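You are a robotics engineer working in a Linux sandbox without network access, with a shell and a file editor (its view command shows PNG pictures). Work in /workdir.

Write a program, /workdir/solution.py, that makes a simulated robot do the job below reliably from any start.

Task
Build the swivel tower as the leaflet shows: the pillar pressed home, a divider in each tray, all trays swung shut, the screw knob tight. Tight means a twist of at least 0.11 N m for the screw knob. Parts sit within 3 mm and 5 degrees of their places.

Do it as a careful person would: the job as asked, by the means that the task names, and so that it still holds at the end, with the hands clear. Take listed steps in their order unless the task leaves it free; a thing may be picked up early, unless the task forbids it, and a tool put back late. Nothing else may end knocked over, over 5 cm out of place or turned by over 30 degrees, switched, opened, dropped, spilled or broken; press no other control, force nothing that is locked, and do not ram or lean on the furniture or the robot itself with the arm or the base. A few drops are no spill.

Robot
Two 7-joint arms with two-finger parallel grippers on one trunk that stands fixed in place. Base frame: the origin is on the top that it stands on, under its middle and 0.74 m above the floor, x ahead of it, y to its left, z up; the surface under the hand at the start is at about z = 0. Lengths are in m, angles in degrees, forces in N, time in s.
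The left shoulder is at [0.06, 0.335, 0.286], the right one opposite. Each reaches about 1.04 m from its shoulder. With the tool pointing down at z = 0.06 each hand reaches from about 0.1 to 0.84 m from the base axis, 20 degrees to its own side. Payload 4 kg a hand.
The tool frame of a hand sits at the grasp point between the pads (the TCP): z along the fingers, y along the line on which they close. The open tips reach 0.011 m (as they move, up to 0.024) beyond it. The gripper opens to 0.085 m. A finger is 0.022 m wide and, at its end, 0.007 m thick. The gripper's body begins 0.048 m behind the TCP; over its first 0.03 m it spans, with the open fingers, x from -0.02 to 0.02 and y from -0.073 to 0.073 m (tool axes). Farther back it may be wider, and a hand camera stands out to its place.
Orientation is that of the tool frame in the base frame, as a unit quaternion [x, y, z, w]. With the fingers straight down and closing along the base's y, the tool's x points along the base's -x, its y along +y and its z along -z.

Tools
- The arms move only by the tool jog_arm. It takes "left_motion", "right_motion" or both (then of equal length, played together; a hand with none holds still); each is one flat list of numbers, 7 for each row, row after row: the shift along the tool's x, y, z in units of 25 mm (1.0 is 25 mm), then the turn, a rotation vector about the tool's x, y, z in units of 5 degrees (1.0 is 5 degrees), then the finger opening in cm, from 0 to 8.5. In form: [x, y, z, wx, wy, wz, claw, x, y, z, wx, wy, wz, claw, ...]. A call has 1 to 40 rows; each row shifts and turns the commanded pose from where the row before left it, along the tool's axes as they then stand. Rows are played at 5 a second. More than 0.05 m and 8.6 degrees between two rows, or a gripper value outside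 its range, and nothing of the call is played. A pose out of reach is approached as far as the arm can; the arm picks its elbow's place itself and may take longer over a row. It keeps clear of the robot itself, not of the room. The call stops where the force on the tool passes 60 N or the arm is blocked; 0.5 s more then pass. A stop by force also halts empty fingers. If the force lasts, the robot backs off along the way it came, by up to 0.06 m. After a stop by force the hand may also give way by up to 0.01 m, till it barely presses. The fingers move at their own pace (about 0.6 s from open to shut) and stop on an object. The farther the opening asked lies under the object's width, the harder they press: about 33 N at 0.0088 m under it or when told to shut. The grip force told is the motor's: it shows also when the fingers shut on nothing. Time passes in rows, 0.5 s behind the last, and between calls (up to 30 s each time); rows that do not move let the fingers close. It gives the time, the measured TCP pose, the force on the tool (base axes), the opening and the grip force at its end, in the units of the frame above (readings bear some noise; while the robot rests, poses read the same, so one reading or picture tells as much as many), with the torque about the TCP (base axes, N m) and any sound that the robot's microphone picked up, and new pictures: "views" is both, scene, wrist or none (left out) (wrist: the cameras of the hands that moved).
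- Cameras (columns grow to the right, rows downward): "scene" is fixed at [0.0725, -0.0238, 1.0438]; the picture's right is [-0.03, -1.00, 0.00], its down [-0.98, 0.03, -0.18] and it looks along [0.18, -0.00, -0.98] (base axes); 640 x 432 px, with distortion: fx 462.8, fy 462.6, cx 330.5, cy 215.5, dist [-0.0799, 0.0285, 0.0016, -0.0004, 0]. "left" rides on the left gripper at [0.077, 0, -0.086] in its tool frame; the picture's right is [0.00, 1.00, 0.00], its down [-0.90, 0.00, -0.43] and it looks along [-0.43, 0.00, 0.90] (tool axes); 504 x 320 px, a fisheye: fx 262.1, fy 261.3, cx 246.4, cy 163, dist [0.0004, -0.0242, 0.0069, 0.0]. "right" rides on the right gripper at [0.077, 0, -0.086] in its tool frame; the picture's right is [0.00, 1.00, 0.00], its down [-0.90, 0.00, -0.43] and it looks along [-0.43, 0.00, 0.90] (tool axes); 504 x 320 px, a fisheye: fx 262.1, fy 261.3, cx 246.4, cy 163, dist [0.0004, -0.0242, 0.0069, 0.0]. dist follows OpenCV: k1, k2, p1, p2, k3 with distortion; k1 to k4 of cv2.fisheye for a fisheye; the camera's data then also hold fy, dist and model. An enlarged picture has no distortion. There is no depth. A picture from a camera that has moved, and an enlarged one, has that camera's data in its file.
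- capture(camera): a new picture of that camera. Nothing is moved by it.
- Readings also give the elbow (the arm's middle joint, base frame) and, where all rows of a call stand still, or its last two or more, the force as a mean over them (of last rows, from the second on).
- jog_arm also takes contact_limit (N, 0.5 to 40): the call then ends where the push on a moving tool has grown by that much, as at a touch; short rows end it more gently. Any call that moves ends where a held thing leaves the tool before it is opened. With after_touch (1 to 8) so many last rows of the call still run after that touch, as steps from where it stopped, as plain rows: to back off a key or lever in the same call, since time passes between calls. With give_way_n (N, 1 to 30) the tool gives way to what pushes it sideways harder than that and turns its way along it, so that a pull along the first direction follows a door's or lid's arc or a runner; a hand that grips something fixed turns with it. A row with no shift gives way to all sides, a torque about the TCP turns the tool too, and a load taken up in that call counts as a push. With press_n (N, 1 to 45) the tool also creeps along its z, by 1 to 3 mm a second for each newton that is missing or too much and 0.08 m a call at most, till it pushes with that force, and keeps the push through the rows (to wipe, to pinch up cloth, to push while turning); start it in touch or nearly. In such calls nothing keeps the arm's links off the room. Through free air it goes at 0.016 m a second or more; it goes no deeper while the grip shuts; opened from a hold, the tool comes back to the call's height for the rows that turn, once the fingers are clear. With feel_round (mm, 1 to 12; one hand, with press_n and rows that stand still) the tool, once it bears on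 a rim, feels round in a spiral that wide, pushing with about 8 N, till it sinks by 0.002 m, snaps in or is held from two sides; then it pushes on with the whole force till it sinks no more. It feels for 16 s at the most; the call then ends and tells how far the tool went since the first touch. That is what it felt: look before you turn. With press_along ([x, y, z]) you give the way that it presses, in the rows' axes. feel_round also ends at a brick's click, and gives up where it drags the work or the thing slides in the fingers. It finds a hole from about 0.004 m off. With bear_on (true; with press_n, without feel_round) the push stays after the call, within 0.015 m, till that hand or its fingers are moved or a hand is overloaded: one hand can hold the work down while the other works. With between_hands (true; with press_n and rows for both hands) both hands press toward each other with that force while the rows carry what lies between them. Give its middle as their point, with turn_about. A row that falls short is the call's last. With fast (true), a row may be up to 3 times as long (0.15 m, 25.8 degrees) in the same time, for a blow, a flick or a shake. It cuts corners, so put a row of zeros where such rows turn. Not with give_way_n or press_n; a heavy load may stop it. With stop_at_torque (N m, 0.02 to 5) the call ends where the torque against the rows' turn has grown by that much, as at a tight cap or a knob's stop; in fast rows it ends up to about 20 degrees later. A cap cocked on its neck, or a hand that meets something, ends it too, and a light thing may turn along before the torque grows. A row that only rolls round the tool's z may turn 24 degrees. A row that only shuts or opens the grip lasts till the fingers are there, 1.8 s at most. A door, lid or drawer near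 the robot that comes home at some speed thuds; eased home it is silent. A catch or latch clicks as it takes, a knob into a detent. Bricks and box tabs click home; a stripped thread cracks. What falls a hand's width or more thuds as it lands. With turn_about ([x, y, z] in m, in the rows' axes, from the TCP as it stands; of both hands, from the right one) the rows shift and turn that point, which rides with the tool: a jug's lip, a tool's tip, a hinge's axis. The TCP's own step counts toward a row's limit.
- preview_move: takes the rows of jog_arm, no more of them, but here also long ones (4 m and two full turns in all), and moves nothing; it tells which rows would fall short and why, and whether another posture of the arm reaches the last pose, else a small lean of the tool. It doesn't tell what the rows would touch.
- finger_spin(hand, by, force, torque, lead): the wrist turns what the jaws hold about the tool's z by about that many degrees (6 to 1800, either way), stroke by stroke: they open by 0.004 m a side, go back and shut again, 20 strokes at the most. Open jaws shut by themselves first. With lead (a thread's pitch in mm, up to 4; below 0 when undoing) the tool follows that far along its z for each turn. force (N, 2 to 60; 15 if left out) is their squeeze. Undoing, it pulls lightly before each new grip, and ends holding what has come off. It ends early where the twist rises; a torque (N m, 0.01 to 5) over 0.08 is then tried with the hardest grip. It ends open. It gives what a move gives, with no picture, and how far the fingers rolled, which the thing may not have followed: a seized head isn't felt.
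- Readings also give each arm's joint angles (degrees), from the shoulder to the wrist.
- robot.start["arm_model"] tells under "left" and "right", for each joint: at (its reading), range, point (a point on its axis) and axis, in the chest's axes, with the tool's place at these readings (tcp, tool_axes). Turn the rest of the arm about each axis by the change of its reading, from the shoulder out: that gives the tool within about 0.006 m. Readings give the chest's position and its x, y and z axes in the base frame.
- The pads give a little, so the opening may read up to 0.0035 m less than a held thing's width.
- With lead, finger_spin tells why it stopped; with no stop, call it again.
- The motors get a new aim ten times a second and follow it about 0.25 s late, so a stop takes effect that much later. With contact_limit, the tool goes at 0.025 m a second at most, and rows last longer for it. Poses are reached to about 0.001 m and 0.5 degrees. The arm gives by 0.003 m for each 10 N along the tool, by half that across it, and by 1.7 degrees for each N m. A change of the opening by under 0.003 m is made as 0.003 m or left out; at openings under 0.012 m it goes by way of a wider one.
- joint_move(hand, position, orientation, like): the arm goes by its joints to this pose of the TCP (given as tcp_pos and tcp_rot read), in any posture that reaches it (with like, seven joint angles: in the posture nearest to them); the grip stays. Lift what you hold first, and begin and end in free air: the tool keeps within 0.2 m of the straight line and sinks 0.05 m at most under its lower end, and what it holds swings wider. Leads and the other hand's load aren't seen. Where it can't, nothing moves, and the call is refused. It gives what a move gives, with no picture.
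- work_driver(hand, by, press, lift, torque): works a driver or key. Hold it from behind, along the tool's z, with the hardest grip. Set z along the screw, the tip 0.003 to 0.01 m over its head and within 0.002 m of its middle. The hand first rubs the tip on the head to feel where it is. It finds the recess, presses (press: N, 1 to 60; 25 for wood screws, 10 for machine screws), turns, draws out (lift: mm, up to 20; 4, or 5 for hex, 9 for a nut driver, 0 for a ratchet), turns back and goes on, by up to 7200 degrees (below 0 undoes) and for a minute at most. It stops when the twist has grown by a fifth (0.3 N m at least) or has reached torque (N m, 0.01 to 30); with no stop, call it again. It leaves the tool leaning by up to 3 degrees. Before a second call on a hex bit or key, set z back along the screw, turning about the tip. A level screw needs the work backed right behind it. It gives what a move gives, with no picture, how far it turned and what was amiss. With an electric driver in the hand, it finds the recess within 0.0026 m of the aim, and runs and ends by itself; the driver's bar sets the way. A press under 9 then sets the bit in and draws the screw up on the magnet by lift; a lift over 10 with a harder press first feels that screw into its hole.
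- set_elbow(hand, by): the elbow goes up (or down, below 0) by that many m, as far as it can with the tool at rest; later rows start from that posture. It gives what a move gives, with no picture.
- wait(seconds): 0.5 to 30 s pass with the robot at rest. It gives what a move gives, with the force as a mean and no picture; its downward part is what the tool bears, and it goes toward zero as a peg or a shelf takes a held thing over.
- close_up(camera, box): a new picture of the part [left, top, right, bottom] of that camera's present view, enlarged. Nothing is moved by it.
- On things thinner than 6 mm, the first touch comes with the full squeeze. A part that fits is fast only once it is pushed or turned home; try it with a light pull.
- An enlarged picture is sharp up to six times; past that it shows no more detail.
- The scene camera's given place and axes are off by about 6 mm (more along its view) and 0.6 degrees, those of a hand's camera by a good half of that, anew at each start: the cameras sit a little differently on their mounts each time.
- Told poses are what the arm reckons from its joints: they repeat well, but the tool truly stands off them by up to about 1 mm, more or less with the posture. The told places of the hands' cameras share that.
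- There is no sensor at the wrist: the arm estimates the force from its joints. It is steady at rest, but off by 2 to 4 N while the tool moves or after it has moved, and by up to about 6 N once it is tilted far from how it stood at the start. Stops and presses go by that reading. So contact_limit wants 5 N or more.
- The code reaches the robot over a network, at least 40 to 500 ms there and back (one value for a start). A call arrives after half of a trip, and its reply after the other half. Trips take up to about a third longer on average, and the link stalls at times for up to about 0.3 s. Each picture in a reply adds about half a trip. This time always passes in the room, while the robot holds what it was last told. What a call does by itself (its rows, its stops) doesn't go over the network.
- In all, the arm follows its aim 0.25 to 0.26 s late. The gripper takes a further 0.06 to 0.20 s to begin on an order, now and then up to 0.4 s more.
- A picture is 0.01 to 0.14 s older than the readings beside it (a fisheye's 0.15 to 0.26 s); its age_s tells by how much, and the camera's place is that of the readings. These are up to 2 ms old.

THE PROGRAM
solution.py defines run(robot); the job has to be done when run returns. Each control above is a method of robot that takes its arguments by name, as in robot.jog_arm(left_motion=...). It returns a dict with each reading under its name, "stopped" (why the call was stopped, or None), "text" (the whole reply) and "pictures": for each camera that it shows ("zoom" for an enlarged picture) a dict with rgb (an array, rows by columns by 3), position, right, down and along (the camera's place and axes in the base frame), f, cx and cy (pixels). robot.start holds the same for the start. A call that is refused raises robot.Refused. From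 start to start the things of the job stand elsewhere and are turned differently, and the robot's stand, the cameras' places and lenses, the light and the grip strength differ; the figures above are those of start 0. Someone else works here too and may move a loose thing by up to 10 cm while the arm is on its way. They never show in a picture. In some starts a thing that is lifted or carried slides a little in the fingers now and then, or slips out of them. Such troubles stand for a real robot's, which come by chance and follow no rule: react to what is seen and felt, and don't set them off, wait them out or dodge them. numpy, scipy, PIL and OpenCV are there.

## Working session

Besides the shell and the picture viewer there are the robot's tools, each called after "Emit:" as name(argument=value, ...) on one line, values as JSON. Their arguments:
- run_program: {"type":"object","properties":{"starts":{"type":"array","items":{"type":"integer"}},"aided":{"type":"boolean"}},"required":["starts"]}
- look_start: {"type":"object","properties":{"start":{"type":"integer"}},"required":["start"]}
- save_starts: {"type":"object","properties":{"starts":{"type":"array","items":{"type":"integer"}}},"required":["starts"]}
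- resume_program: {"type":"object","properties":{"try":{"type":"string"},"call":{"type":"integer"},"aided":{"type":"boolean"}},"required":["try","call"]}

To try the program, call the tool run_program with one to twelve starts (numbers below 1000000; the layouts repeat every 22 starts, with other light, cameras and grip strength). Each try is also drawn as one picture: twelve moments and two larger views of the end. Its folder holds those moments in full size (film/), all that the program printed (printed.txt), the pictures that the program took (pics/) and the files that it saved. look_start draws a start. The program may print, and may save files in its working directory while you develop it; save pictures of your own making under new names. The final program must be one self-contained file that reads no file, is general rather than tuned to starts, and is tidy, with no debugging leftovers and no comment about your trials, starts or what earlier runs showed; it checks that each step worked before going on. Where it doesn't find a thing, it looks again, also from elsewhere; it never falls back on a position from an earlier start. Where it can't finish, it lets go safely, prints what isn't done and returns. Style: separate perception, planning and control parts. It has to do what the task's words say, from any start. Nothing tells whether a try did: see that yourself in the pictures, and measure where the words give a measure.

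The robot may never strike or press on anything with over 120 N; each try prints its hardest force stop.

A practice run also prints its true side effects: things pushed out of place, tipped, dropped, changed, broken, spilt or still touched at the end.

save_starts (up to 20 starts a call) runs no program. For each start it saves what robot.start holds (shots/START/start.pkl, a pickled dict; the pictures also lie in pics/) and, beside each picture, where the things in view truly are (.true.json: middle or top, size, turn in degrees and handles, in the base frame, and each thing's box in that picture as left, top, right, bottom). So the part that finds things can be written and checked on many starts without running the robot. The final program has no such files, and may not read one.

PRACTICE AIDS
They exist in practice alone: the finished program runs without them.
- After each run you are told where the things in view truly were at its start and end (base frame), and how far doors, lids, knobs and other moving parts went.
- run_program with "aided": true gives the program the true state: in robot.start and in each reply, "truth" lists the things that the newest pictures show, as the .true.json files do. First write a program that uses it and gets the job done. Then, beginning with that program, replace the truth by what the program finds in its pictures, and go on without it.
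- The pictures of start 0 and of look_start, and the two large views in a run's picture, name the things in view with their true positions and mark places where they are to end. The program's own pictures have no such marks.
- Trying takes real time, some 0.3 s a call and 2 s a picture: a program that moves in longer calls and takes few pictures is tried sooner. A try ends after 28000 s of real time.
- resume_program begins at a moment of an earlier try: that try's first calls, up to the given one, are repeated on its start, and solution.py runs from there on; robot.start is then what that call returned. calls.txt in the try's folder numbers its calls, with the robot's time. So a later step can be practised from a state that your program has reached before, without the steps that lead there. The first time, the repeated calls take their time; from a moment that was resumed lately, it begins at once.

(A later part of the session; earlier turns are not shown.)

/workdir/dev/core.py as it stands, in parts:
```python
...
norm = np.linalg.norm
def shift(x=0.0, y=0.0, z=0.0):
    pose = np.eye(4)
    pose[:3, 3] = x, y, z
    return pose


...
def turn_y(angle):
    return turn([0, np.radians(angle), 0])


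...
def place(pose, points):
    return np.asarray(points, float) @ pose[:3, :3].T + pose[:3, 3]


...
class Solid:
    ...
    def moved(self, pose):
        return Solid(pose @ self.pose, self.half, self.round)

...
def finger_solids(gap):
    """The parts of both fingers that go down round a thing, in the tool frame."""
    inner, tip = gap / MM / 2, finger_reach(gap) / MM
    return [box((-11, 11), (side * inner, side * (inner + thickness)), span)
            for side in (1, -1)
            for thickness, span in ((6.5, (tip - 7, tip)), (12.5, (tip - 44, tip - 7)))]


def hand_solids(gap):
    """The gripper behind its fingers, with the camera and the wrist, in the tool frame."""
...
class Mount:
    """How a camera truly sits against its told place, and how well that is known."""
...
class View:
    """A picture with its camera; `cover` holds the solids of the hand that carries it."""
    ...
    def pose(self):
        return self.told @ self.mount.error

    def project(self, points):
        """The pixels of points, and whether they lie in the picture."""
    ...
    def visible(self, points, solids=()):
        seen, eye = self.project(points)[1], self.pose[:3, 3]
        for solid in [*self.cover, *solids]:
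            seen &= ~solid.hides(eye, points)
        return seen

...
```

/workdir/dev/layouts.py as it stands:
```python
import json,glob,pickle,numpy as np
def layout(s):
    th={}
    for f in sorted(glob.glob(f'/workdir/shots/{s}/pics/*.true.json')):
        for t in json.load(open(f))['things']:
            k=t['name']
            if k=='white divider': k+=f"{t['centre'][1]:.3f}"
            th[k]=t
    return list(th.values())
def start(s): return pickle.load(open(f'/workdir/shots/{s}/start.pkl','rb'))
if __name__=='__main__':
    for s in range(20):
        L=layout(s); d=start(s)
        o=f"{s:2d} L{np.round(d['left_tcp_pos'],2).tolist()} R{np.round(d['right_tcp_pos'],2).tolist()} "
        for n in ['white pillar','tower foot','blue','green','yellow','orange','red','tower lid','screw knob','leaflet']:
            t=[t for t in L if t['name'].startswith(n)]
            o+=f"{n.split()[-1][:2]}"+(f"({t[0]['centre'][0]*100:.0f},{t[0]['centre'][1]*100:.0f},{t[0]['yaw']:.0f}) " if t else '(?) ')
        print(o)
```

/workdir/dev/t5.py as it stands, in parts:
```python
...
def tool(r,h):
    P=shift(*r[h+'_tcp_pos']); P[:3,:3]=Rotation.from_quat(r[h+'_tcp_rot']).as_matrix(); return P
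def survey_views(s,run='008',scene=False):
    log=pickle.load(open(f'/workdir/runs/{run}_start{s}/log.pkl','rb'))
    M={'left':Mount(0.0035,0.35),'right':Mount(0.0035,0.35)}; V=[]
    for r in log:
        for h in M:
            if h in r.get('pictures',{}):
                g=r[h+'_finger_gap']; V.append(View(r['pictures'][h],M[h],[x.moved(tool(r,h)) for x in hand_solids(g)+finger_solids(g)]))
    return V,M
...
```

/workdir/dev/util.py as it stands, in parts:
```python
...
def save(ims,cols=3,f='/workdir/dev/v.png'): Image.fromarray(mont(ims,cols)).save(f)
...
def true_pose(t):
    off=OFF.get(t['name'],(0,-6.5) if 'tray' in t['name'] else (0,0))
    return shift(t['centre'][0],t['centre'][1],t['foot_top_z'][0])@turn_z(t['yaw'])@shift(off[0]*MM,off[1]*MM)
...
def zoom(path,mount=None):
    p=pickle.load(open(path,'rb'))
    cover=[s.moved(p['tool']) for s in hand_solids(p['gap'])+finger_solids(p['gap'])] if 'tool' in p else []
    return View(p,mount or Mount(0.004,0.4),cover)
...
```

View /workdir/start0/pics/000_scene.png

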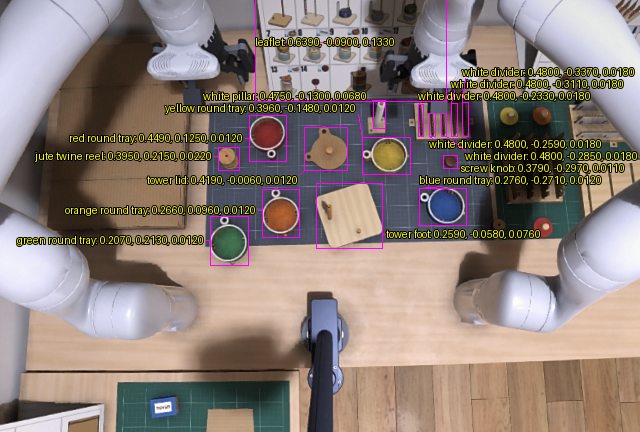

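```bash
cd /workdir && cat dev/t5.py dev/t7.py dev/t8.py; cat solution.py | tail -40; ls runs/006_start0 runs/007_start0 runs/003_start0
```

```text
from util import *
from layouts import layout
import colorsys
def tool(r,h):
    P=shift(*r[h+'_tcp_pos']); P[:3,:3]=Rotation.from_quat(r[h+'_tcp_rot']).as_matrix(); return P
def survey_views(s,run='008',scene=False):
    log=pickle.load(open(f'/workdir/runs/{run}_start{s}/log.pkl','rb'))
    M={'left':Mount(0.0035,0.35),'right':Mount(0.0035,0.35)}; V=[]
    for r in log:
        for h in M:
            if h in r.get('pictures',{}):
                g=r[h+'_finger_gap']; V.append(View(r['pictures'][h],M[h],[x.moved(tool(r,h)) for x in hand_solids(g)+finger_solids(g)]))
    return V,M
if __name__=='__main__':
  for s in range(1,11):
    V,M=survey_views(s); L=layout(s)
    B={t['name']:Body(shape_of(t['name']),true_pose(t)) for t in L if shape_of(t['name']) and 'divider' not in t['name']}
    P0={k:b.pose for k,b in B.items()}
    use=[b for k,b in B.items() if 'tray' in k or 'foot' in k or 'lid' in k]
    t0=time.time(); refine(use,V,(3,3,0,0,0,3),mounts=list(M.values()),doubts=(3,2,1.2,0.7,0.4,0.3)); t1=time.time()
    E=np.array([step_between(P0[k],b.pose)/in_metres([1]*6) for k,b in B.items() if any(b is u for u in use)])
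    print(s,f'{t1-t0:.1f}s',*[step_between(np.eye(4),m.error)/in_metres([1]*6) for m in M.values()],'rms',np.sqrt((E**2).mean(0))[[0,1,5]])
    ring=arc(20,3)[:,:3]
    o=''
    for k,b in B.items():
        if 'tray' in k: pts=ring
        elif 'knob' in k: pts=arc(8,20,spacing=2)[:,:3]
        elif 'lid' in k: pts=arc(26,7)[:,:3]
        elif 'foot' in k: pts=arc(30,15)[:,:3]
        else: pts=line((0,0,20),(0,0,110))[:,:3]
        cs=[v.colour(place(b.pose,pts)) for v in V]; cs=np.array([colorsys.rgb_to_hsv(*(c/255)) for c in cs if c is not None])*[360,100,100]
        h=wrap(cs[:,0]-90)+90; sp=[support(b,v) for v in V]; sp=[a for a,c in sp if c>0.6]
        o+=f"{k.split()[0 if 'tray' in k else 1][:3]} h{h.min():.0f}-{h.max():.0f} s{cs[:,1].min():.0f}-{cs[:,1].max():.0f} v{cs[:,2].min():.0f}-{cs[:,2].max():.0f} q{np.median(sp):.2f}| "
    print('   ',o)
from t5 import *
dbg=len(sys.argv)>2
for s in eval(sys.argv[1]):
    V,M=survey_views(s); L=layout(s); t0=time.time()
    ys=[v.pose[1,3] for v in V]; reg=[(-0.06,min(ys)-0.25),(0.72,max(ys)+0.35)]
    rims=Finder(V,reg).rims(); t1=time.time()
    refine(rims,V,(6,6,0,0,0,0),mounts=list(M.values()),doubts=(3,2,1.2,0.7,0.4))
    t2=time.time()
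    F=Finder(V,reg); marg=[]
    def best(found,least):
        sc=sorted([round(float(x[0]),2) for x in found],reverse=True); marg.append(sc[:2]); return Finder.best(found,least)
    F.best=best
    R={k+' round tray':b for k,b in F.trays().items()}
    R['tower lid']=F.lid(); R['tower foot']=F.foot(); R['rack']=F.rack(); R['white pillar']=F.stand(); R['screw knob']=F.knob()
    t3=time.time(); o=f'{s} t {t1-t0:.1f} {t2-t1:.1f} {t3-t2:.1f} '
    for (k,b),m in zip(R.items(),marg):
        tp=true_pose([t for t in L if t['name']==k][0]) if k!='rack' else true_pose([t for t in L if t['name']=='white pillar'][0])@shift(0.155,0.005)@turn_z(90)
        sym={'rack':180,'white pillar':90,'screw knob':1e-9}.get(k,360)
        o+=f"{k.split()[0 if 'tray' in k else -1][:3]} "+('MISS' if b is None else f"{apart(tp,b.pose)*1000:.1f}/{(yaw_of(b.pose)-yaw_of(tp)+sym/2)%sym-sym/2:.0f}")+f"{m} "
    print(o)
from util import *
from layouts import layout,start
def tool(r,h):
    P=shift(*r[h+'_tcp_pos']); P[:3,:3]=Rotation.from_quat(r[h+'_tcp_rot']).as_matrix(); return P
for s in eval(sys.argv[1]):
    d=start(s); L=layout(s); t0=time.time()
    ch={h:Chain(d['arm_model'][h],shift(*d['chest position'])) for h in ('left','right')}
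    pl=Planner(ch); tp={t['name']:true_pose(t) for t in L}
    P=shift(*tp['white pillar'][:2,3]); pl.bench=bench_solids(P); F=tp['tower foot']
    arms={h:(np.radians(d[h+'_joint angles']),tool(d,h)) for h in ch}
    if s==0: print([(ch[h].roll(arms[h][1]),d[h+'_joint angles'][6]) for h in ch])
    B={'foot':Body(FOOT,F),'pillar':Body(PILLAR,shift(z=0.004)@P),'lid':Body(LID,tp['tower lid']),'knob':Body(KNOB,tp['screw knob']),'rack':Body(RACK,P@shift(0.005,-0.155))}
    seq=[('pillar','pillar',F@PEG@shift(z=0.015),0.04)]
    for k,c in enumerate(TRAY_ORDER):
        B[c]=Body(TRAY,tp[c+' round tray']); B[f'd{k}']=Body(DIVIDER,P@shift(0.005,-0.155+0.026*(2-k),0.008))
        z=0.015+0.024*k; seq+=[(c,'tray',F@shift(z=z),0.175-z),(f'd{k}','divider',F@shift(z=z+0.003),0.04)]
    seq+=[('lid','lid',F@shift(z=0.132),0.04),('knob','knob',F@ROD@shift(z=0.139),0.04)]
    o=f'{s:2d} '
    for n,kn,tg,lift in seq:
        kind=KINDS[kn]; things=[x for k,b in B.items() if k!=n for x in b.solids()]
        tw=[x for k,b in B.items() if k!=n and not(kn=='divider' and b.shape is TRAY and apart(b.pose,F)<0.01) for x in b.solids()]
        C=pl.choices(kind,B[n].pose,tg,tw,arms,None if kn!='knob' else kind.grips[:24])
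        o+=f'{n[:2]}:'+''.join(h[0].upper()+f"{min(c.cost for c in C if c.side==h):.1f}" for h in ch if any(c.side==h for c in C))+('--- ' if not C else ' ')
        B[n].pose=tg
    print(o,f'{time.time()-t0:.0f}s')
        q=s.q[6]*(1 if s.h=='left' else -1)+roll+az(B1)-az(A1)
        dq=-360 if q>180 else 360 if q<-180 else 0
        return s.rows(s.seg(A,A1)[0]+s.seg(A1,B1,dq=dq)[0]+s.seg(B1,B)[0],tag)
    def grip(s,claw,tag=''):
        s.claw=claw; return s.rows([s.aim],tag)
    def shot(s,name,pt=None,size=0.15):
        C=s.pose@np.array([0.077,0,-0.086,1]); Rm=s.pose[:3,:3]
        if pt is None: box=[92,0,412,320]
        else:
            d=Rm.T@(np.array(pt)[:3]-C[:3]); x=d[1]; y=d@[-0.903,0,-0.43]; z=d@[-0.43,0,0.903]
            rr=np.hypot(x,y); th=np.arctan2(rr,z); u=246+262*th*x/rr; v=163+262*th*y/rr; w=262*size/2/np.linalg.norm(d)
            box=[max(0,u-w),max(0,v-w),min(504,u+w),min(320,v+w)]
        z=s.r.close_up(camera=s.h,box=[int(b) for b in box]); p=z['pictures']['zoom']; p['tool']=s.pose.copy(); p['truth']=z.get('truth'); p['gap']=s.gap
        Image.fromarray(p['rgb']).save(name+'.png'); pickle.dump(p,open(name+'.pkl','wb'))
        return p
def find(truth,name): return [t for t in truth if t['name']==name]
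def frame(t,off=(0,0)):
    return T(t['centre'][0],t['centre'][1],0)@Rz(t['yaw'])@T(*off)
def both(robot,arms,paths,**kw):
    n=max(len(p) for p in paths); args={}
    for a,p in zip(arms,paths):
        p=p+[p[-1]]*(n-len(p)+1); rows=[]; c=a.aim
        for P in p:
            D=inv(c)@P; rows+=list(D[:3,3]/0.025)+list(np.degrees(Rot.from_matrix(D[:3,:3]).as_rotvec())/5)+[8.5]; c=P
        a.aim=c.copy(); args[a.h+'_motion']=[float(x) for x in rows]
    r=robot.jog_arm(**args,**kw)
    for a in arms: a.read(r); a.sync(); a.note('')
    return r
def run(robot):
    import time
    t0=time.time()
    arms=[Arm(robot,'left'),Arm(robot,'right')]
    log=[robot.start]
    r=both(robot,arms,[a.seg(a.aim,T(0.31,a.aim[1,3],0.37)@DOWN)[0] for a in arms],views='both'); log.append(r)
    for a in arms: a.sgn=-np.sign(a.q[6]*(1 if a.h=='left' else -1))
    z=robot.close_up(camera='left',box=[230,0,490,200]); log.append(z)
    for k in range(2):
        r=both(robot,arms,[[a.aim@Rz(a.sgn*20*i) for i in range(1,7)] for a in arms],views='wrist'); log.append(r)
    pickle.dump(log,open('log.pkl','wb'))
    print('real',t0,time.time())
runs/003_start0:
blue0.pkl
blue0.png
blue1.pkl
blue1.png
blue2.pkl
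blue2.png
calls.txt
film
film.png
foot0.pkl
foot0.png
foot1.pkl
foot1.png
foot2.pkl
foot2.png
knob0.pkl
knob0.png
knob1.pkl
knob1.png
lid0.pkl
lid0.png
lid1.pkl
lid1.png
pics
pil0.pkl
pil0.png
pil1.pkl
pil1.png
pil2.pkl
pil2.png
printed.txt
rack0.pkl
rack0.png
rack1.pkl
rack1.png
rack2.pkl
rack2.png
solution.py

runs/006_start0:
calls.txt
d_grip.pkl
d_grip.png
d_in.pkl
d_in.png
d_lift.pkl
d_lift.png
d_off.pkl
d_off.png
d_over.pkl
d_over.png
d_over2.pkl
d_over2.png
d_pre.pkl
d_pre.png
film
film.png
p_grip.pkl
p_grip.png
p_lift.pkl
p_lift.png
p_over.pkl
p_over.png
p_pre.pkl
p_pre.png
p_press.pkl
p_press.png
p_touch.pkl
p_touch.png
pics
printed.txt
solution.py
t_grip.pkl
t_grip.png
t_lift.pkl
t_lift.png
t_lower.pkl
t_lower.png
t_off.pkl
t_off.png
t_over.pkl
t_over.png
t_over2.pkl
t_over2.png
t_pre.pkl
t_pre.png
t_shut.pkl
t_shut.png
t_thread.pkl
t_thread.png

runs/007_start0:
calls.txt
d0_off.pkl
d0_off.png
d0_over.pkl
d0_over.png
d1_off.pkl
d1_off.png
d1_over.pkl
d1_over.png
d2_off.pkl
d2_off.png
d2_over.pkl
d2_over.png
d3_off.pkl
d3_off.png
d3_over.pkl
d3_over.png
d4_off.pkl
d4_off.png
d4_over.pkl
d4_over.png
film
film.png
k_pre.pkl
k_pre.png
l_low.pkl
l_low.png
l_off.pkl
l_off.png
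l_over.pkl
l_over.png
l_pre.pkl
l_pre.png
p_grip.pkl
p_grip.png
p_lift.pkl
p_lift.png
p_over.pkl
p_over.png
p_pre.pkl
p_pre.png
p_press.pkl
p_press.png
p_touch.pkl
p_touch.png
pics
printed.txt
solution.py
t0_off.pkl
t0_off.png
t0_over.pkl
t0_over.png
t0_pre.pkl
t0_pre.png
t1_off.pkl
t1_off.png
t1_over.pkl
t1_over.png
t1_pre.pkl
t1_pre.png
t2_off.pkl
t2_off.png
t2_over.pkl
t2_over.png
t2_pre.pkl
t2_pre.png
t3_off.pkl
t3_off.png
t3_over.pkl
t3_over.png
t3_pre.pkl
t3_pre.png
t4_off.pkl
t4_off.png
t4_over.pkl
t4_over.png
t4_pre.pkl
t4_pre.png
```

```bash
cd /workdir && cat dev/mont.py dev/show.py; python3 -c "
import sys; sys.path.insert(0,'dev')
from util import *
n='p_pre p_lift p_over p_press t1_pre t1_over t1_off d1_over d1_off l_pre l_over l_low'.split()
ims=[]
for k in n:
    im=np.array(Image.open(f'runs/007_start0/{k}.png').convert('RGB')); im=cv2.resize(im,(380,380)); cv2.putText(im,k,(4,16),0,0.6,(255,255,0),2); ims.append(im)
save(ims,4)
"; sed -n '/^def run/,$p' runs/007_start0/solution.py; cut -c1-260 runs/007_start0/printed.txt | tail -22
```

```text
import pickle, sys, numpy as np, cv2
from PIL import Image
def mont(ims, cols):
    h=max(i.shape[0] for i in ims); w=max(i.shape[1] for i in ims)
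    rows=(len(ims)+cols-1)//cols
    o=np.zeros((rows*h,cols*w,3),np.uint8)
    for k,i in enumerate(ims):
        o[k//cols*h:k//cols*h+i.shape[0],k%cols*w:k%cols*w+i.shape[1]]=i
    return o
if __name__=='__main__':
    for g in range(0,20,6):
        ims=[]
        for s in range(g,min(g+6,20)):
            d=pickle.load(open(f'shots/{s}/start.pkl','rb'))
            im=d['pictures']['scene']['rgb'].copy()
            cv2.putText(im,str(s),(10,420),0,1,(255,0,0),2)
            ims.append(im)
        Image.fromarray(mont(ims,3)).save(f'dev/m{g}.png')
import sys; sys.path.insert(0,'/workdir/dev')
from mont import mont
from PIL import Image; import numpy as np,cv2
cols=int(sys.argv[1]); ims=[]
for f in sys.argv[2:]:
    im=np.array(Image.open(f).convert('RGB')).copy()
    cv2.putText(im,f.split('/')[-1][:-4],(5,18),0,0.6,(255,255,0),1)
    ims.append(im)
Image.fromarray(mont(ims,cols)).save('/workdir/dev/v.png')
def run(robot):
    tr=robot.start['truth']
    a=Arm(robot,'right'); l=Arm(robot,'left')
    park={'left':T(0.33,0.38,0.4)@Rz(90)@DOWN,'right':T(0.3,-0.42,0.4)@Rz(-90)@DOWN}
    l.travel(park['left'],0.3)
    F=frame(find(tr,'tower foot')[0],(0.0065,-0.0085))
    peg=F@T(-0.0495,0,0); rod=F@T(0,0.052,0)
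    P=frame(find(tr,'white pillar')[0])
    G=T(*P[:3,3])@Rz(-40)@T(0,0,0.118)@DOWN
    a.travel(T(0,0,0.06)@G,0.22,claw=4); a.shot('p_pre',P[:3,3]+[0,0,0.07],0.17)
    a.go(G); a.grip(0,'grip'); a.shot('p_grip',P[:3,3]+[0,0,0.02],0.08)
    a.go(T(0,0,0.03)@G,'lift',step=0.01); a.shot('p_lift',P[:3,3]+[0,0,0.03],0.08)
    H=T(*peg[:3,3])@Rz(-40)@T(0,0,0.114+0.015)@DOWN
    a.travel(T(0,0,0.025)@H,0.3,'over'); a.shot('p_over',peg[:3,3]+[0,0,0.03],0.06)
    a.go(T(0,0,-0.004)@H,'touch',step=0.003,contact_limit=6); a.shot('p_touch',peg[:3,3]+[0,0,0.02],0.06)
    a.rows([a.aim]*10,'press10',press_n=10)
    a.rows([a.aim]*10,'press20',press_n=20)
    a.rows([a.aim]*10,'press30',press_n=30); a.shot('p_press',peg[:3,3]+[0,0,0.02],0.06)
    a.grip(4,'open'); a.go(T(0,0,0.08)@a.aim,'up')
    for k,(c,h) in enumerate([('blue',a),('green',l),('yellow',a),('orange',l),('red',l)]):
        z0=0.015+0.024*k
        if h is l: a.travel(park['right'],0.3)
        B=frame(find(tr,c+' round tray')[0],(0,-0.0065))
        g=Rz(-135)@T(0,0.0394,0.024+0.0237-0.014)@DOWN
        if c=='green': g=Rz(-135)@T(0,0.0394,0.010)@Ry(18)@T(0,0,0.0237)@DOWN
        h.travel(T(0,0,0.05)@B@g,0.22,claw=2.0); h.shot(f't{k}_pre',B[:3,3],0.15)
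        h.go(B@g,'down',step=0.005,contact_limit=6); h.grip(0,'grip')
        S=rod@Rz(5)@T(0,-0.052,0)
        h.travel(T(0,0,0.18)@S@g,0.23,'over'); h.shot(f't{k}_over',S[:3,3]+[0,0,0.19],0.15)
        h.go(T(0,0,z0-0.005)@S@g,'lower',step=0.005,contact_limit=7)
        z=h.pose[2,3]-g[2,3]; print('z',z,z0)
        h.go(T(0,0,z+0.001)@F@g,'shut',step=0.002,rstep=2)
        h.grip(1.4,'open'); h.go(T(0,0,0.03)@h.aim,step=0.015);h.shot(f't{k}_off',F[:3,3]+[0,0,z0+0.02],0.14)
        if h is l: l.travel(park['left'],0.3)
        D=frame(find(tr,'white divider')[k])@T(0,0,0.008)
        g=T(0.010,0,0.012)@Ry(17)@T(0,0,0.0237)@DOWN
        a.travel(T(0,0,0.04)@D@g,0.22,claw=1.4)
        a.go(D@g,'down',step=0.004,contact_limit=6); a.grip(0,'grip')
        a.travel(T(0,0,z0+0.03)@F@g,0.22,'over'); a.shot(f'd{k}_over',F[:3,3]+[0,0,z0+0.024],0.11)
        a.go(T(0,0,z0)@F@g,'insert',step=0.002,contact_limit=6); print('z',a.pose[2,3]-g[2,3]-z0)
        a.grip(1.2,'open'); a.go(T(0,0,0.04)@a.aim,step=0.015);a.shot(f'd{k}_off',F[:3,3]+[0,0,z0+0.02],0.14)
    Ld=frame(find(tr,'tower lid')[0],(0.0095,-0.011))
    g=Rz(-45)@T(0,0,0.009+0.0237)@DOWN
    a.travel(T(0,0,0.05)@Ld@g,0.22,claw=3.5); a.shot('l_pre',Ld[:3,3],0.15)
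    a.go(Ld@g,'down',step=0.005,contact_limit=6); a.grip(0,'grip')
    a.travel(T(0,0,0.165)@F@g,0.22,'over'); a.shot('l_over',F[:3,3]+[0,0,0.16],0.15)
    a.go(T(0,0,0.13)@F@g,'lower',step=0.003,contact_limit=7); print('z',a.pose[2,3]-g[2,3]); a.shot('l_low',F[:3,3]+[0,0,0.14],0.15)
    a.grip(3.5,'open'); a.go(T(0,0,0.04)@a.aim,step=0.015);a.shot('l_off',F[:3,3]+[0,0,0.14],0.15)
    K=T(*find(tr,'screw knob')[0]['centre'][:2],0)@Rz(-90)
    g=T(0,0,0.007+0.0237)@DOWN
    a.travel(T(0,0,0.05)@K@g,0.22,claw=4.5); a.shot('k_pre',K[:3,3],0.08)
    a.go(K@g,'down',step=0.005,contact_limit=6); a.grip(0,'grip')
    K=T(*rod[:3,3])@Rz(-90)
    a.travel(T(0,0,0.165)@K@g,0.22,'over'); a.shot('k_over',K[:3,3]+[0,0,0.16],0.07)
    a.go(T(0,0,0.135)@K@g,'lower',step=0.002,contact_limit=6); print('z',a.pose[2,3]-g[2,3]); a.shot('k_low',K[:3,3]+[0,0,0.15],0.07)
    for i in range(3):
        r=robot.finger_spin(hand='right',by=900,lead=1.0,torque=0.15); a.read(r); a.note('spin'); a.shot(f'k_spin{i}')
    a.aim=a.pose.copy(); a.claw=4.5; a.go(T(0,0,0.08)@a.aim)
    a.shot('end')
z 0.189
285.9 open: p=[ 0.356  -0.1528  0.2194] f=[ 13.5 -17.3   0.8] t=[0.77, 0.41, -0.61] gap=0.0328 g=0.0 q7=117.1
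286.8 : p=[ 0.3559 -0.1527  0.2194] f=[ 13.5 -17.4   0.9] t=[0.79, 0.4, -0.63] gap=0.0328 g=0.0 q7=117.1 right hand out of reach, approached as far as the arm can: row 1 (row 1: the arm would meet the other arm; short by 0.013 m and 0.0 degrees)
295.1 down: p=[ 0.3793 -0.2958  0.0312] f=[-0.8 -0.8  1.6] t=[0.14, -0.13, -0.15] gap=0.0448 g=0.0 q7=29.1
297.1 grip: p=[ 0.3797 -0.2959  0.0312] f=[-0.7 -0.9  1.3] t=[0.17, -0.07, -0.14] gap=0.0277 g=32.4 q7=29.0
299.2 over: p=[ 0.3303 -0.1871  0.2193] f=[  5.5 -11.9   0.1] t=[1.39, 0.73, -0.7] gap=0.0277 g=33.2 q7=41.7 right hand out of reach, approached as far as the arm can: row 7 (row 7: the arm would meet the other arm; short by 0.01 m and 0.0 degrees)
Traceback (most recent call last):
  File "solution.py", line 130, in run
    a.travel(T(0,0,0.165)@K@g,0.22,'over'); a.shot('k_over',K[:3,3]+[0,0,0.16],0.07)
                                            ~~~~~~^^^^^^^^^^^^^^^^^^^^^^^^^^^^^^^^^^
  File "solution.py", line 71, in shot
    z=s.r.close_up(camera=s.h,box=[int(b) for b in box]); p=z['pictures']['zoom']; p['tool']=s.pose.copy(); p['truth']=z.get('truth'); p['gap']=s.gap
Refused: -31 is not a number from 0 to 320
```

View /workdir/dev/v.png

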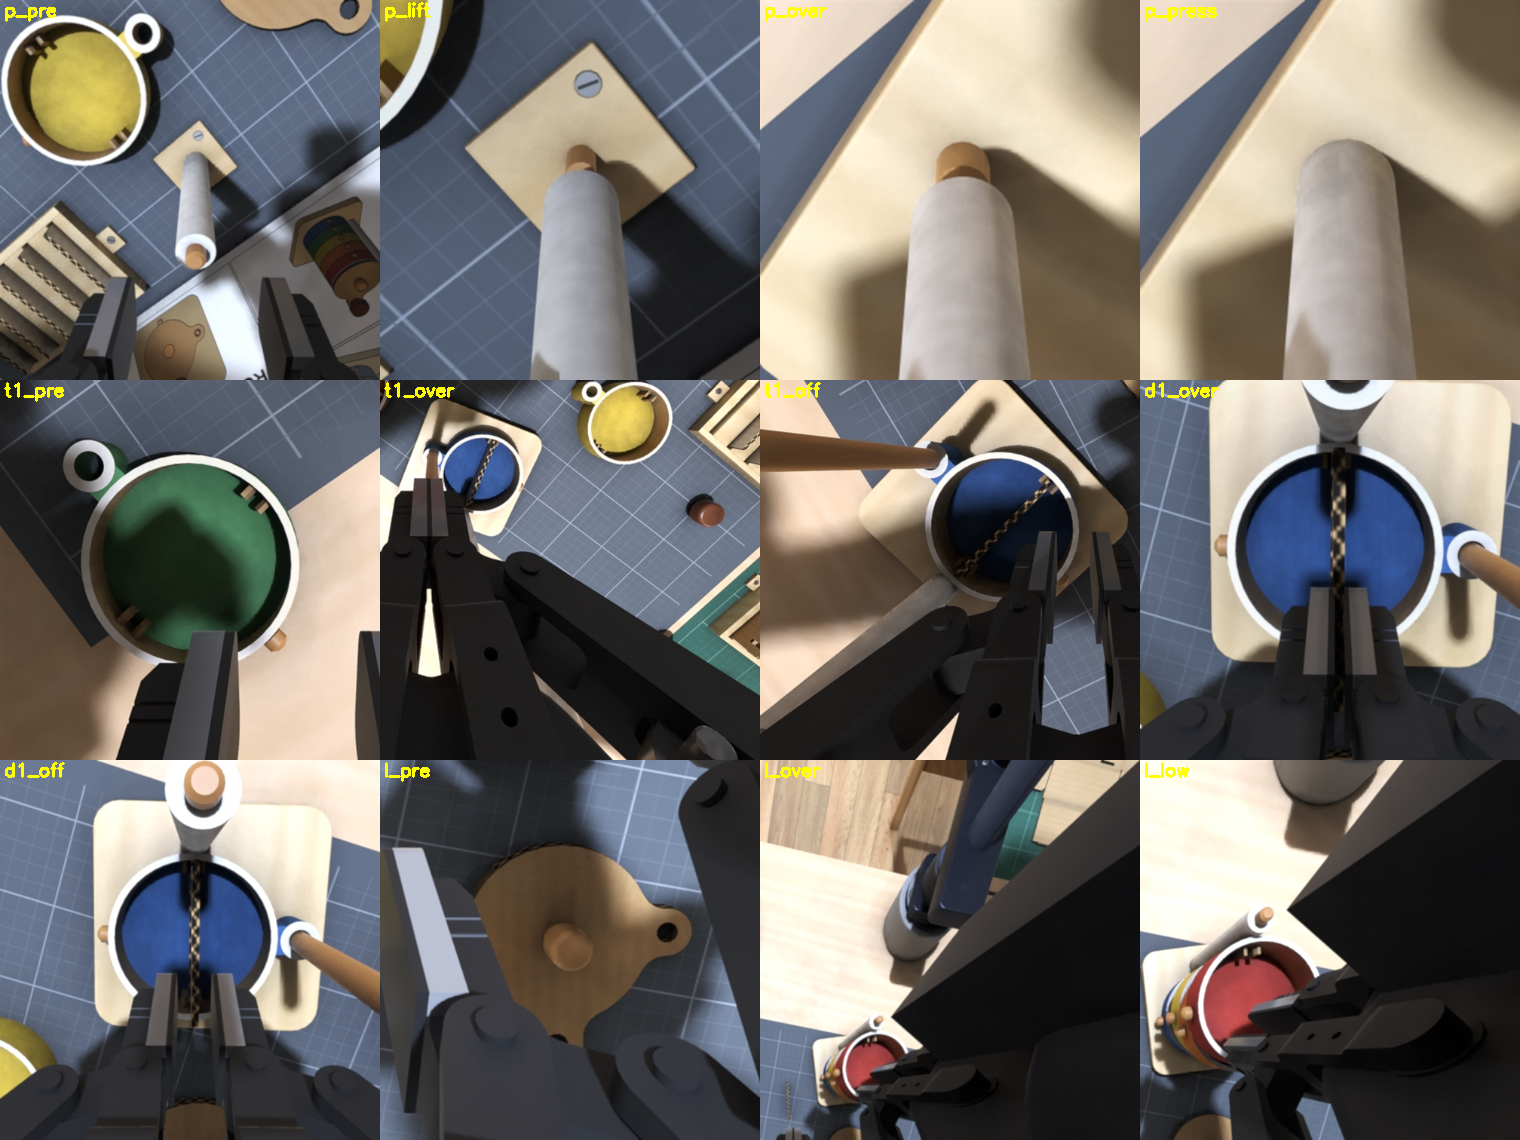

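```bash
cd /workdir && python3 -c "
import sys; sys.path.insert(0,'dev')
from util import *
ims=[]
for f,b in (('007_start0/d0_over',(190,20,340,500)),('007_start0/d2_over',(190,20,340,500)),('006_start0/d_lift',(170,0,340,500)),('006_start0/d_grip',(170,0,340,500)),('006_start0/d_pre',(100,0,400,500))):
    im=np.array(Image.open(f'runs/{f}.png').convert('RGB'))[b[1]:b[3],b[0]:b[2]]; im=cv2.resize((255*(im/255)**0.7).astype(np.uint8),None,fx=1.8,fy=1.8,interpolation=cv2.INTER_CUBIC); ims.append(cv2.copyMakeBorder(im,0,900-im.shape[0],0,4,0))
Image.fromarray(np.hstack(ims)).save('dev/v.png')
"
```

```text
(no output)
```

View /workdir/dev/v.png

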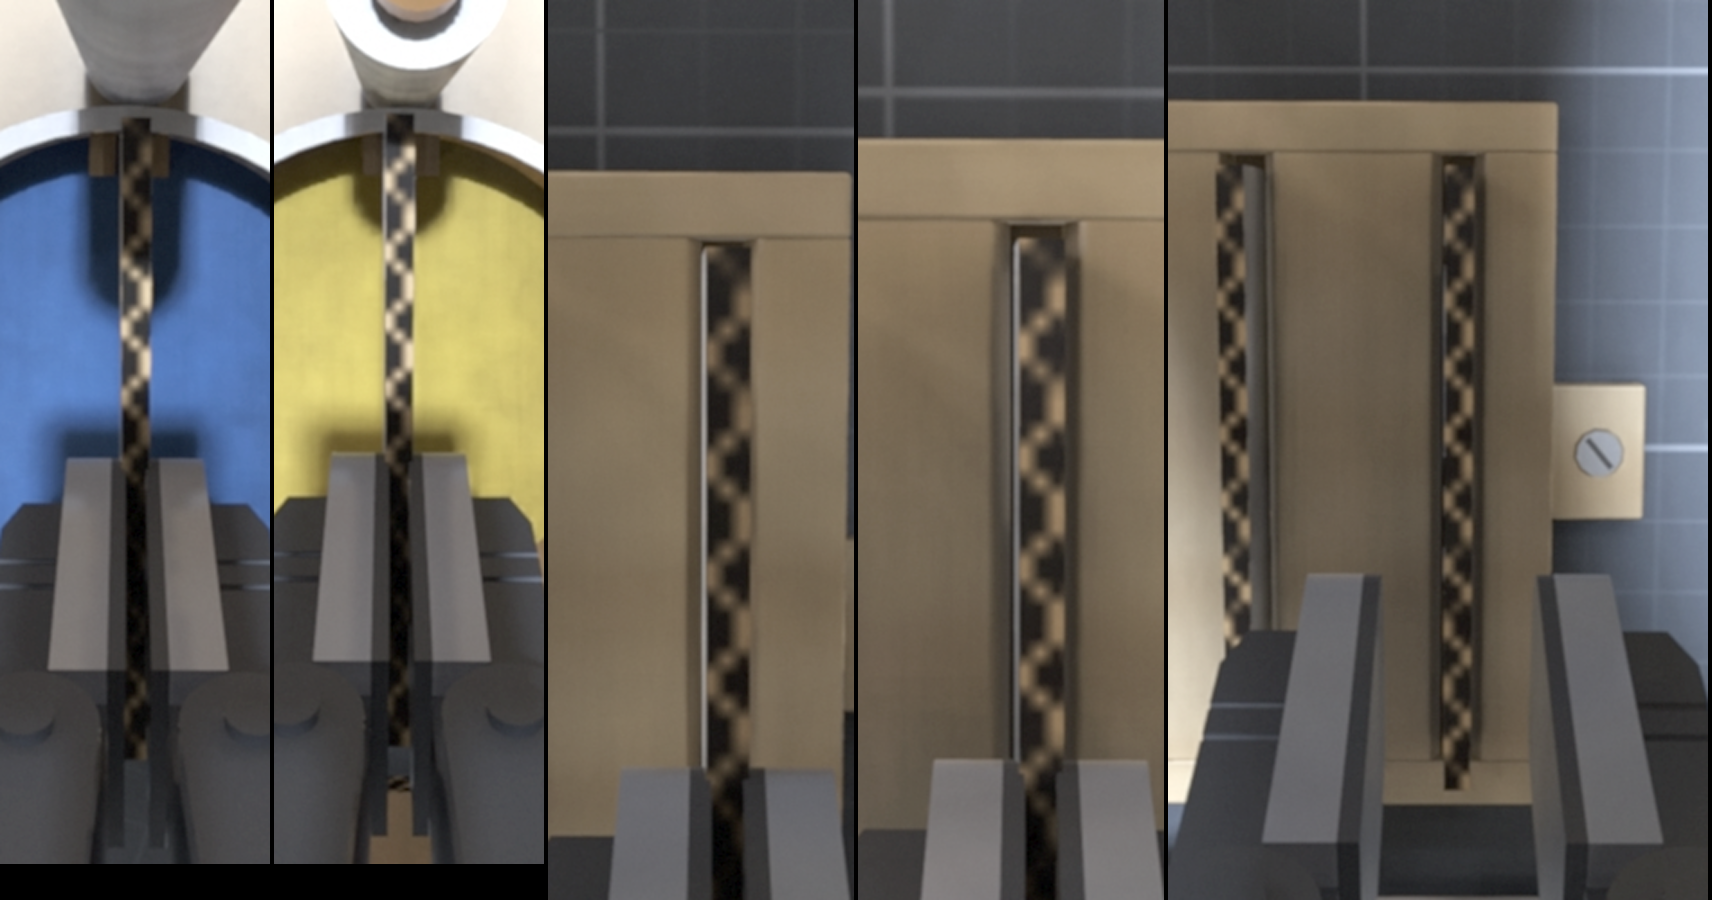

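```bash
cd /workdir && cat > dev/t10.py <<'E'
from t5 import *
from layouts import start
ims=[]
for s in range(20):
    d=start(s); L=layout(s); P=[t for t in L if t['name']=='white pillar'][0]['centre']
    V=[View(d['pictures'][h],Mount(1,1),[x.moved(tool(d,h)) for x in hand_solids(.085)+finger_solids(.085)] if h!='scene' else []) for h in ('left','right','scene')]
    if 1<=s<=10: V+=survey_views(s)[0]
    F=shift(P[0]+0.058,P[1],0)@turn_y(36)
    yy,zz=np.meshgrid(np.linspace(0.275,-0.19,465),np.linspace(0.30,0,300))
    pts=place(F,np.dstack([0*yy,yy,zz]))
    best=np.zeros(yy.shape); out=np.zeros(yy.shape+(3,))
    for v in V:
        px,ins=v.project(pts); det=np.minimum(norm(np.gradient(px,axis=0),axis=2),norm(np.gradient(px,axis=1),axis=2))*v.visible(pts)
        c=cv2.remap(v.picture['rgb'],px.astype(np.float32),None,cv2.INTER_CUBIC); m=det>best; out[m]=c[m]; best[m]=det[m]
    im=out.astype(np.uint8)[130:,40:440].copy(); cv2.putText(im,str(s),(4,16),0,0.6,(255,0,0),2); ims.append(im)
save(ims,4)
E
python3 dev/t10.py
```

```text
(no output)
```

View /workdir/dev/v.png

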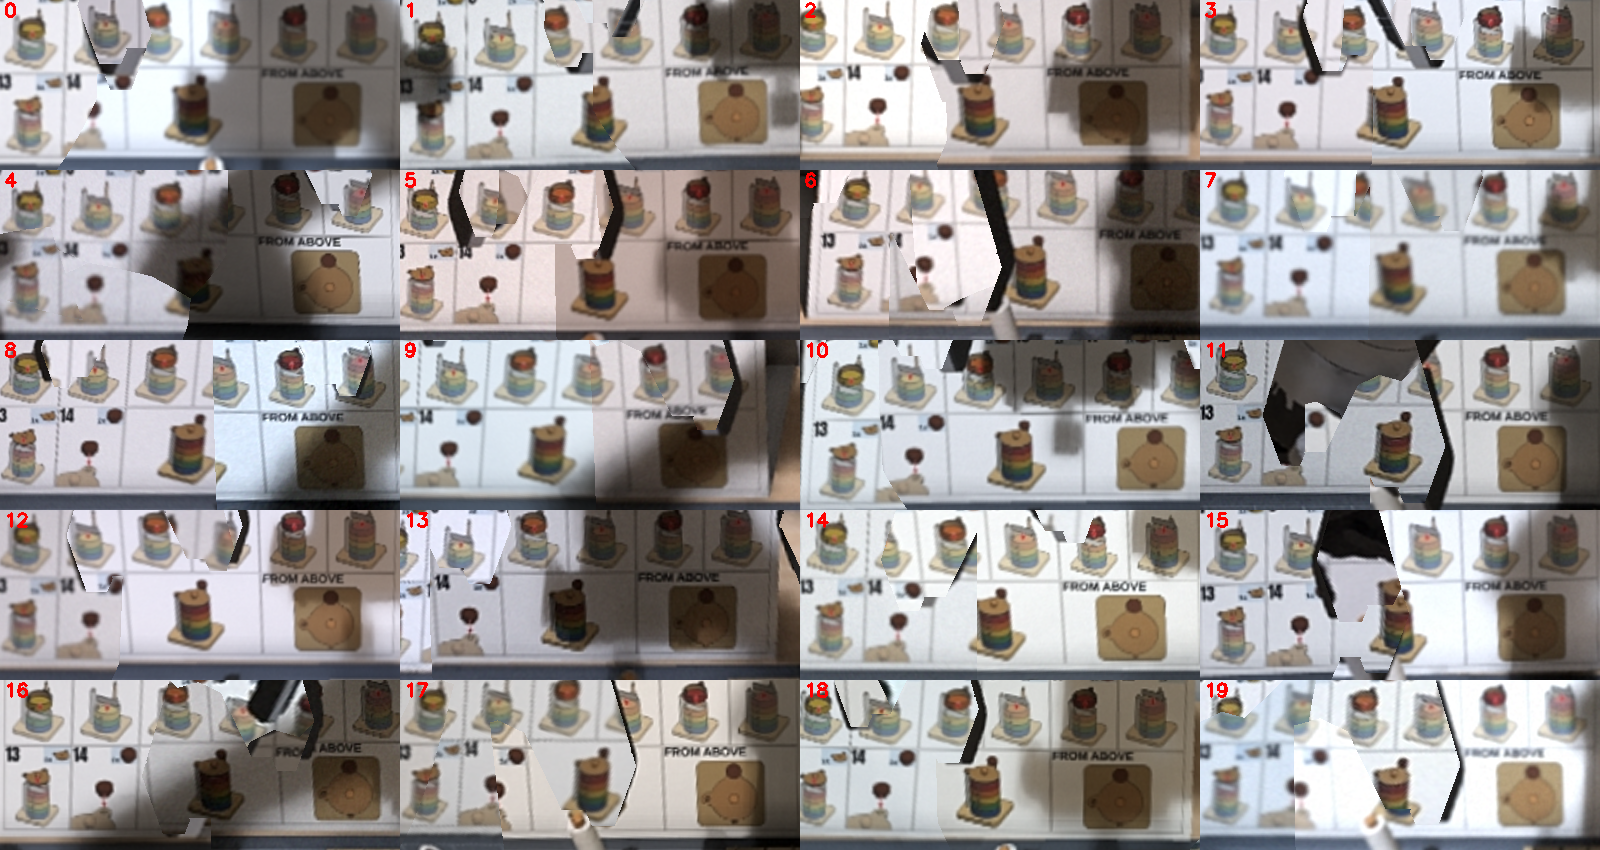

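```bash
cd /workdir && python3 -c "
import sys; sys.path.insert(0,'dev')
from util import *
from layouts import layout
K=true_pose([t for t in layout(0) if t['name']=='screw knob'][0]); print([t for t in layout(0) if t['name'] in('screw knob','tower lid')])
ims=[]
for f in ['003_start0/knob0','003_start0/knob1','007_start0/k_pre','007_start0/t1_over','003_start0/rack0','003_start0/rack1','003_start0/rack2','003_start0/blue0','003_start0/blue1','003_start0/blue2','003_start0/pil1','003_start0/pil2']:
    v=zoom(f'runs/{f}.pkl'); p,ins=v.project(place(K,[[0,0,0.01]]))
    if not ins[0]: continue
    d=v.pose[:3,3]-K[:3,3]; r=int(v.picture['f']*0.028/norm(d)); x,y=p[0].astype(int)
    im=cv2.getRectSubPix(v.picture['rgb'],(2*r,2*r),(float(x),float(y))); im=cv2.resize((255*(im/255)**0.6).astype(np.uint8),(300,300),interpolation=cv2.INTER_CUBIC)
    cv2.putText(im,f[11:]+' %.0f'%np.degrees(np.arccos(d[2]/norm(d))),(4,16),0,0.6,(255,255,0),1); ims.append(im)
save(ims,5)
"
```

```text
[{'name': 'tower lid', 'centre': [0.419, -0.006, 0.012], 'size': [0.102, 0.107, 0.025], 'yaw': -77.0, 'tilt': 0, 'foot_top_z': [0.0, 0.025], 'box': [304, 127, 347, 170]}, {'name': 'screw knob', 'centre': [0.379, -0.297, 0.011], 'size': [0.028, 0.028, 0.021], 'yaw': 85.0, 'tilt': 0, 'foot_top_z': [0.0, 0.021], 'box': [443, 155, 457, 168]}]
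```

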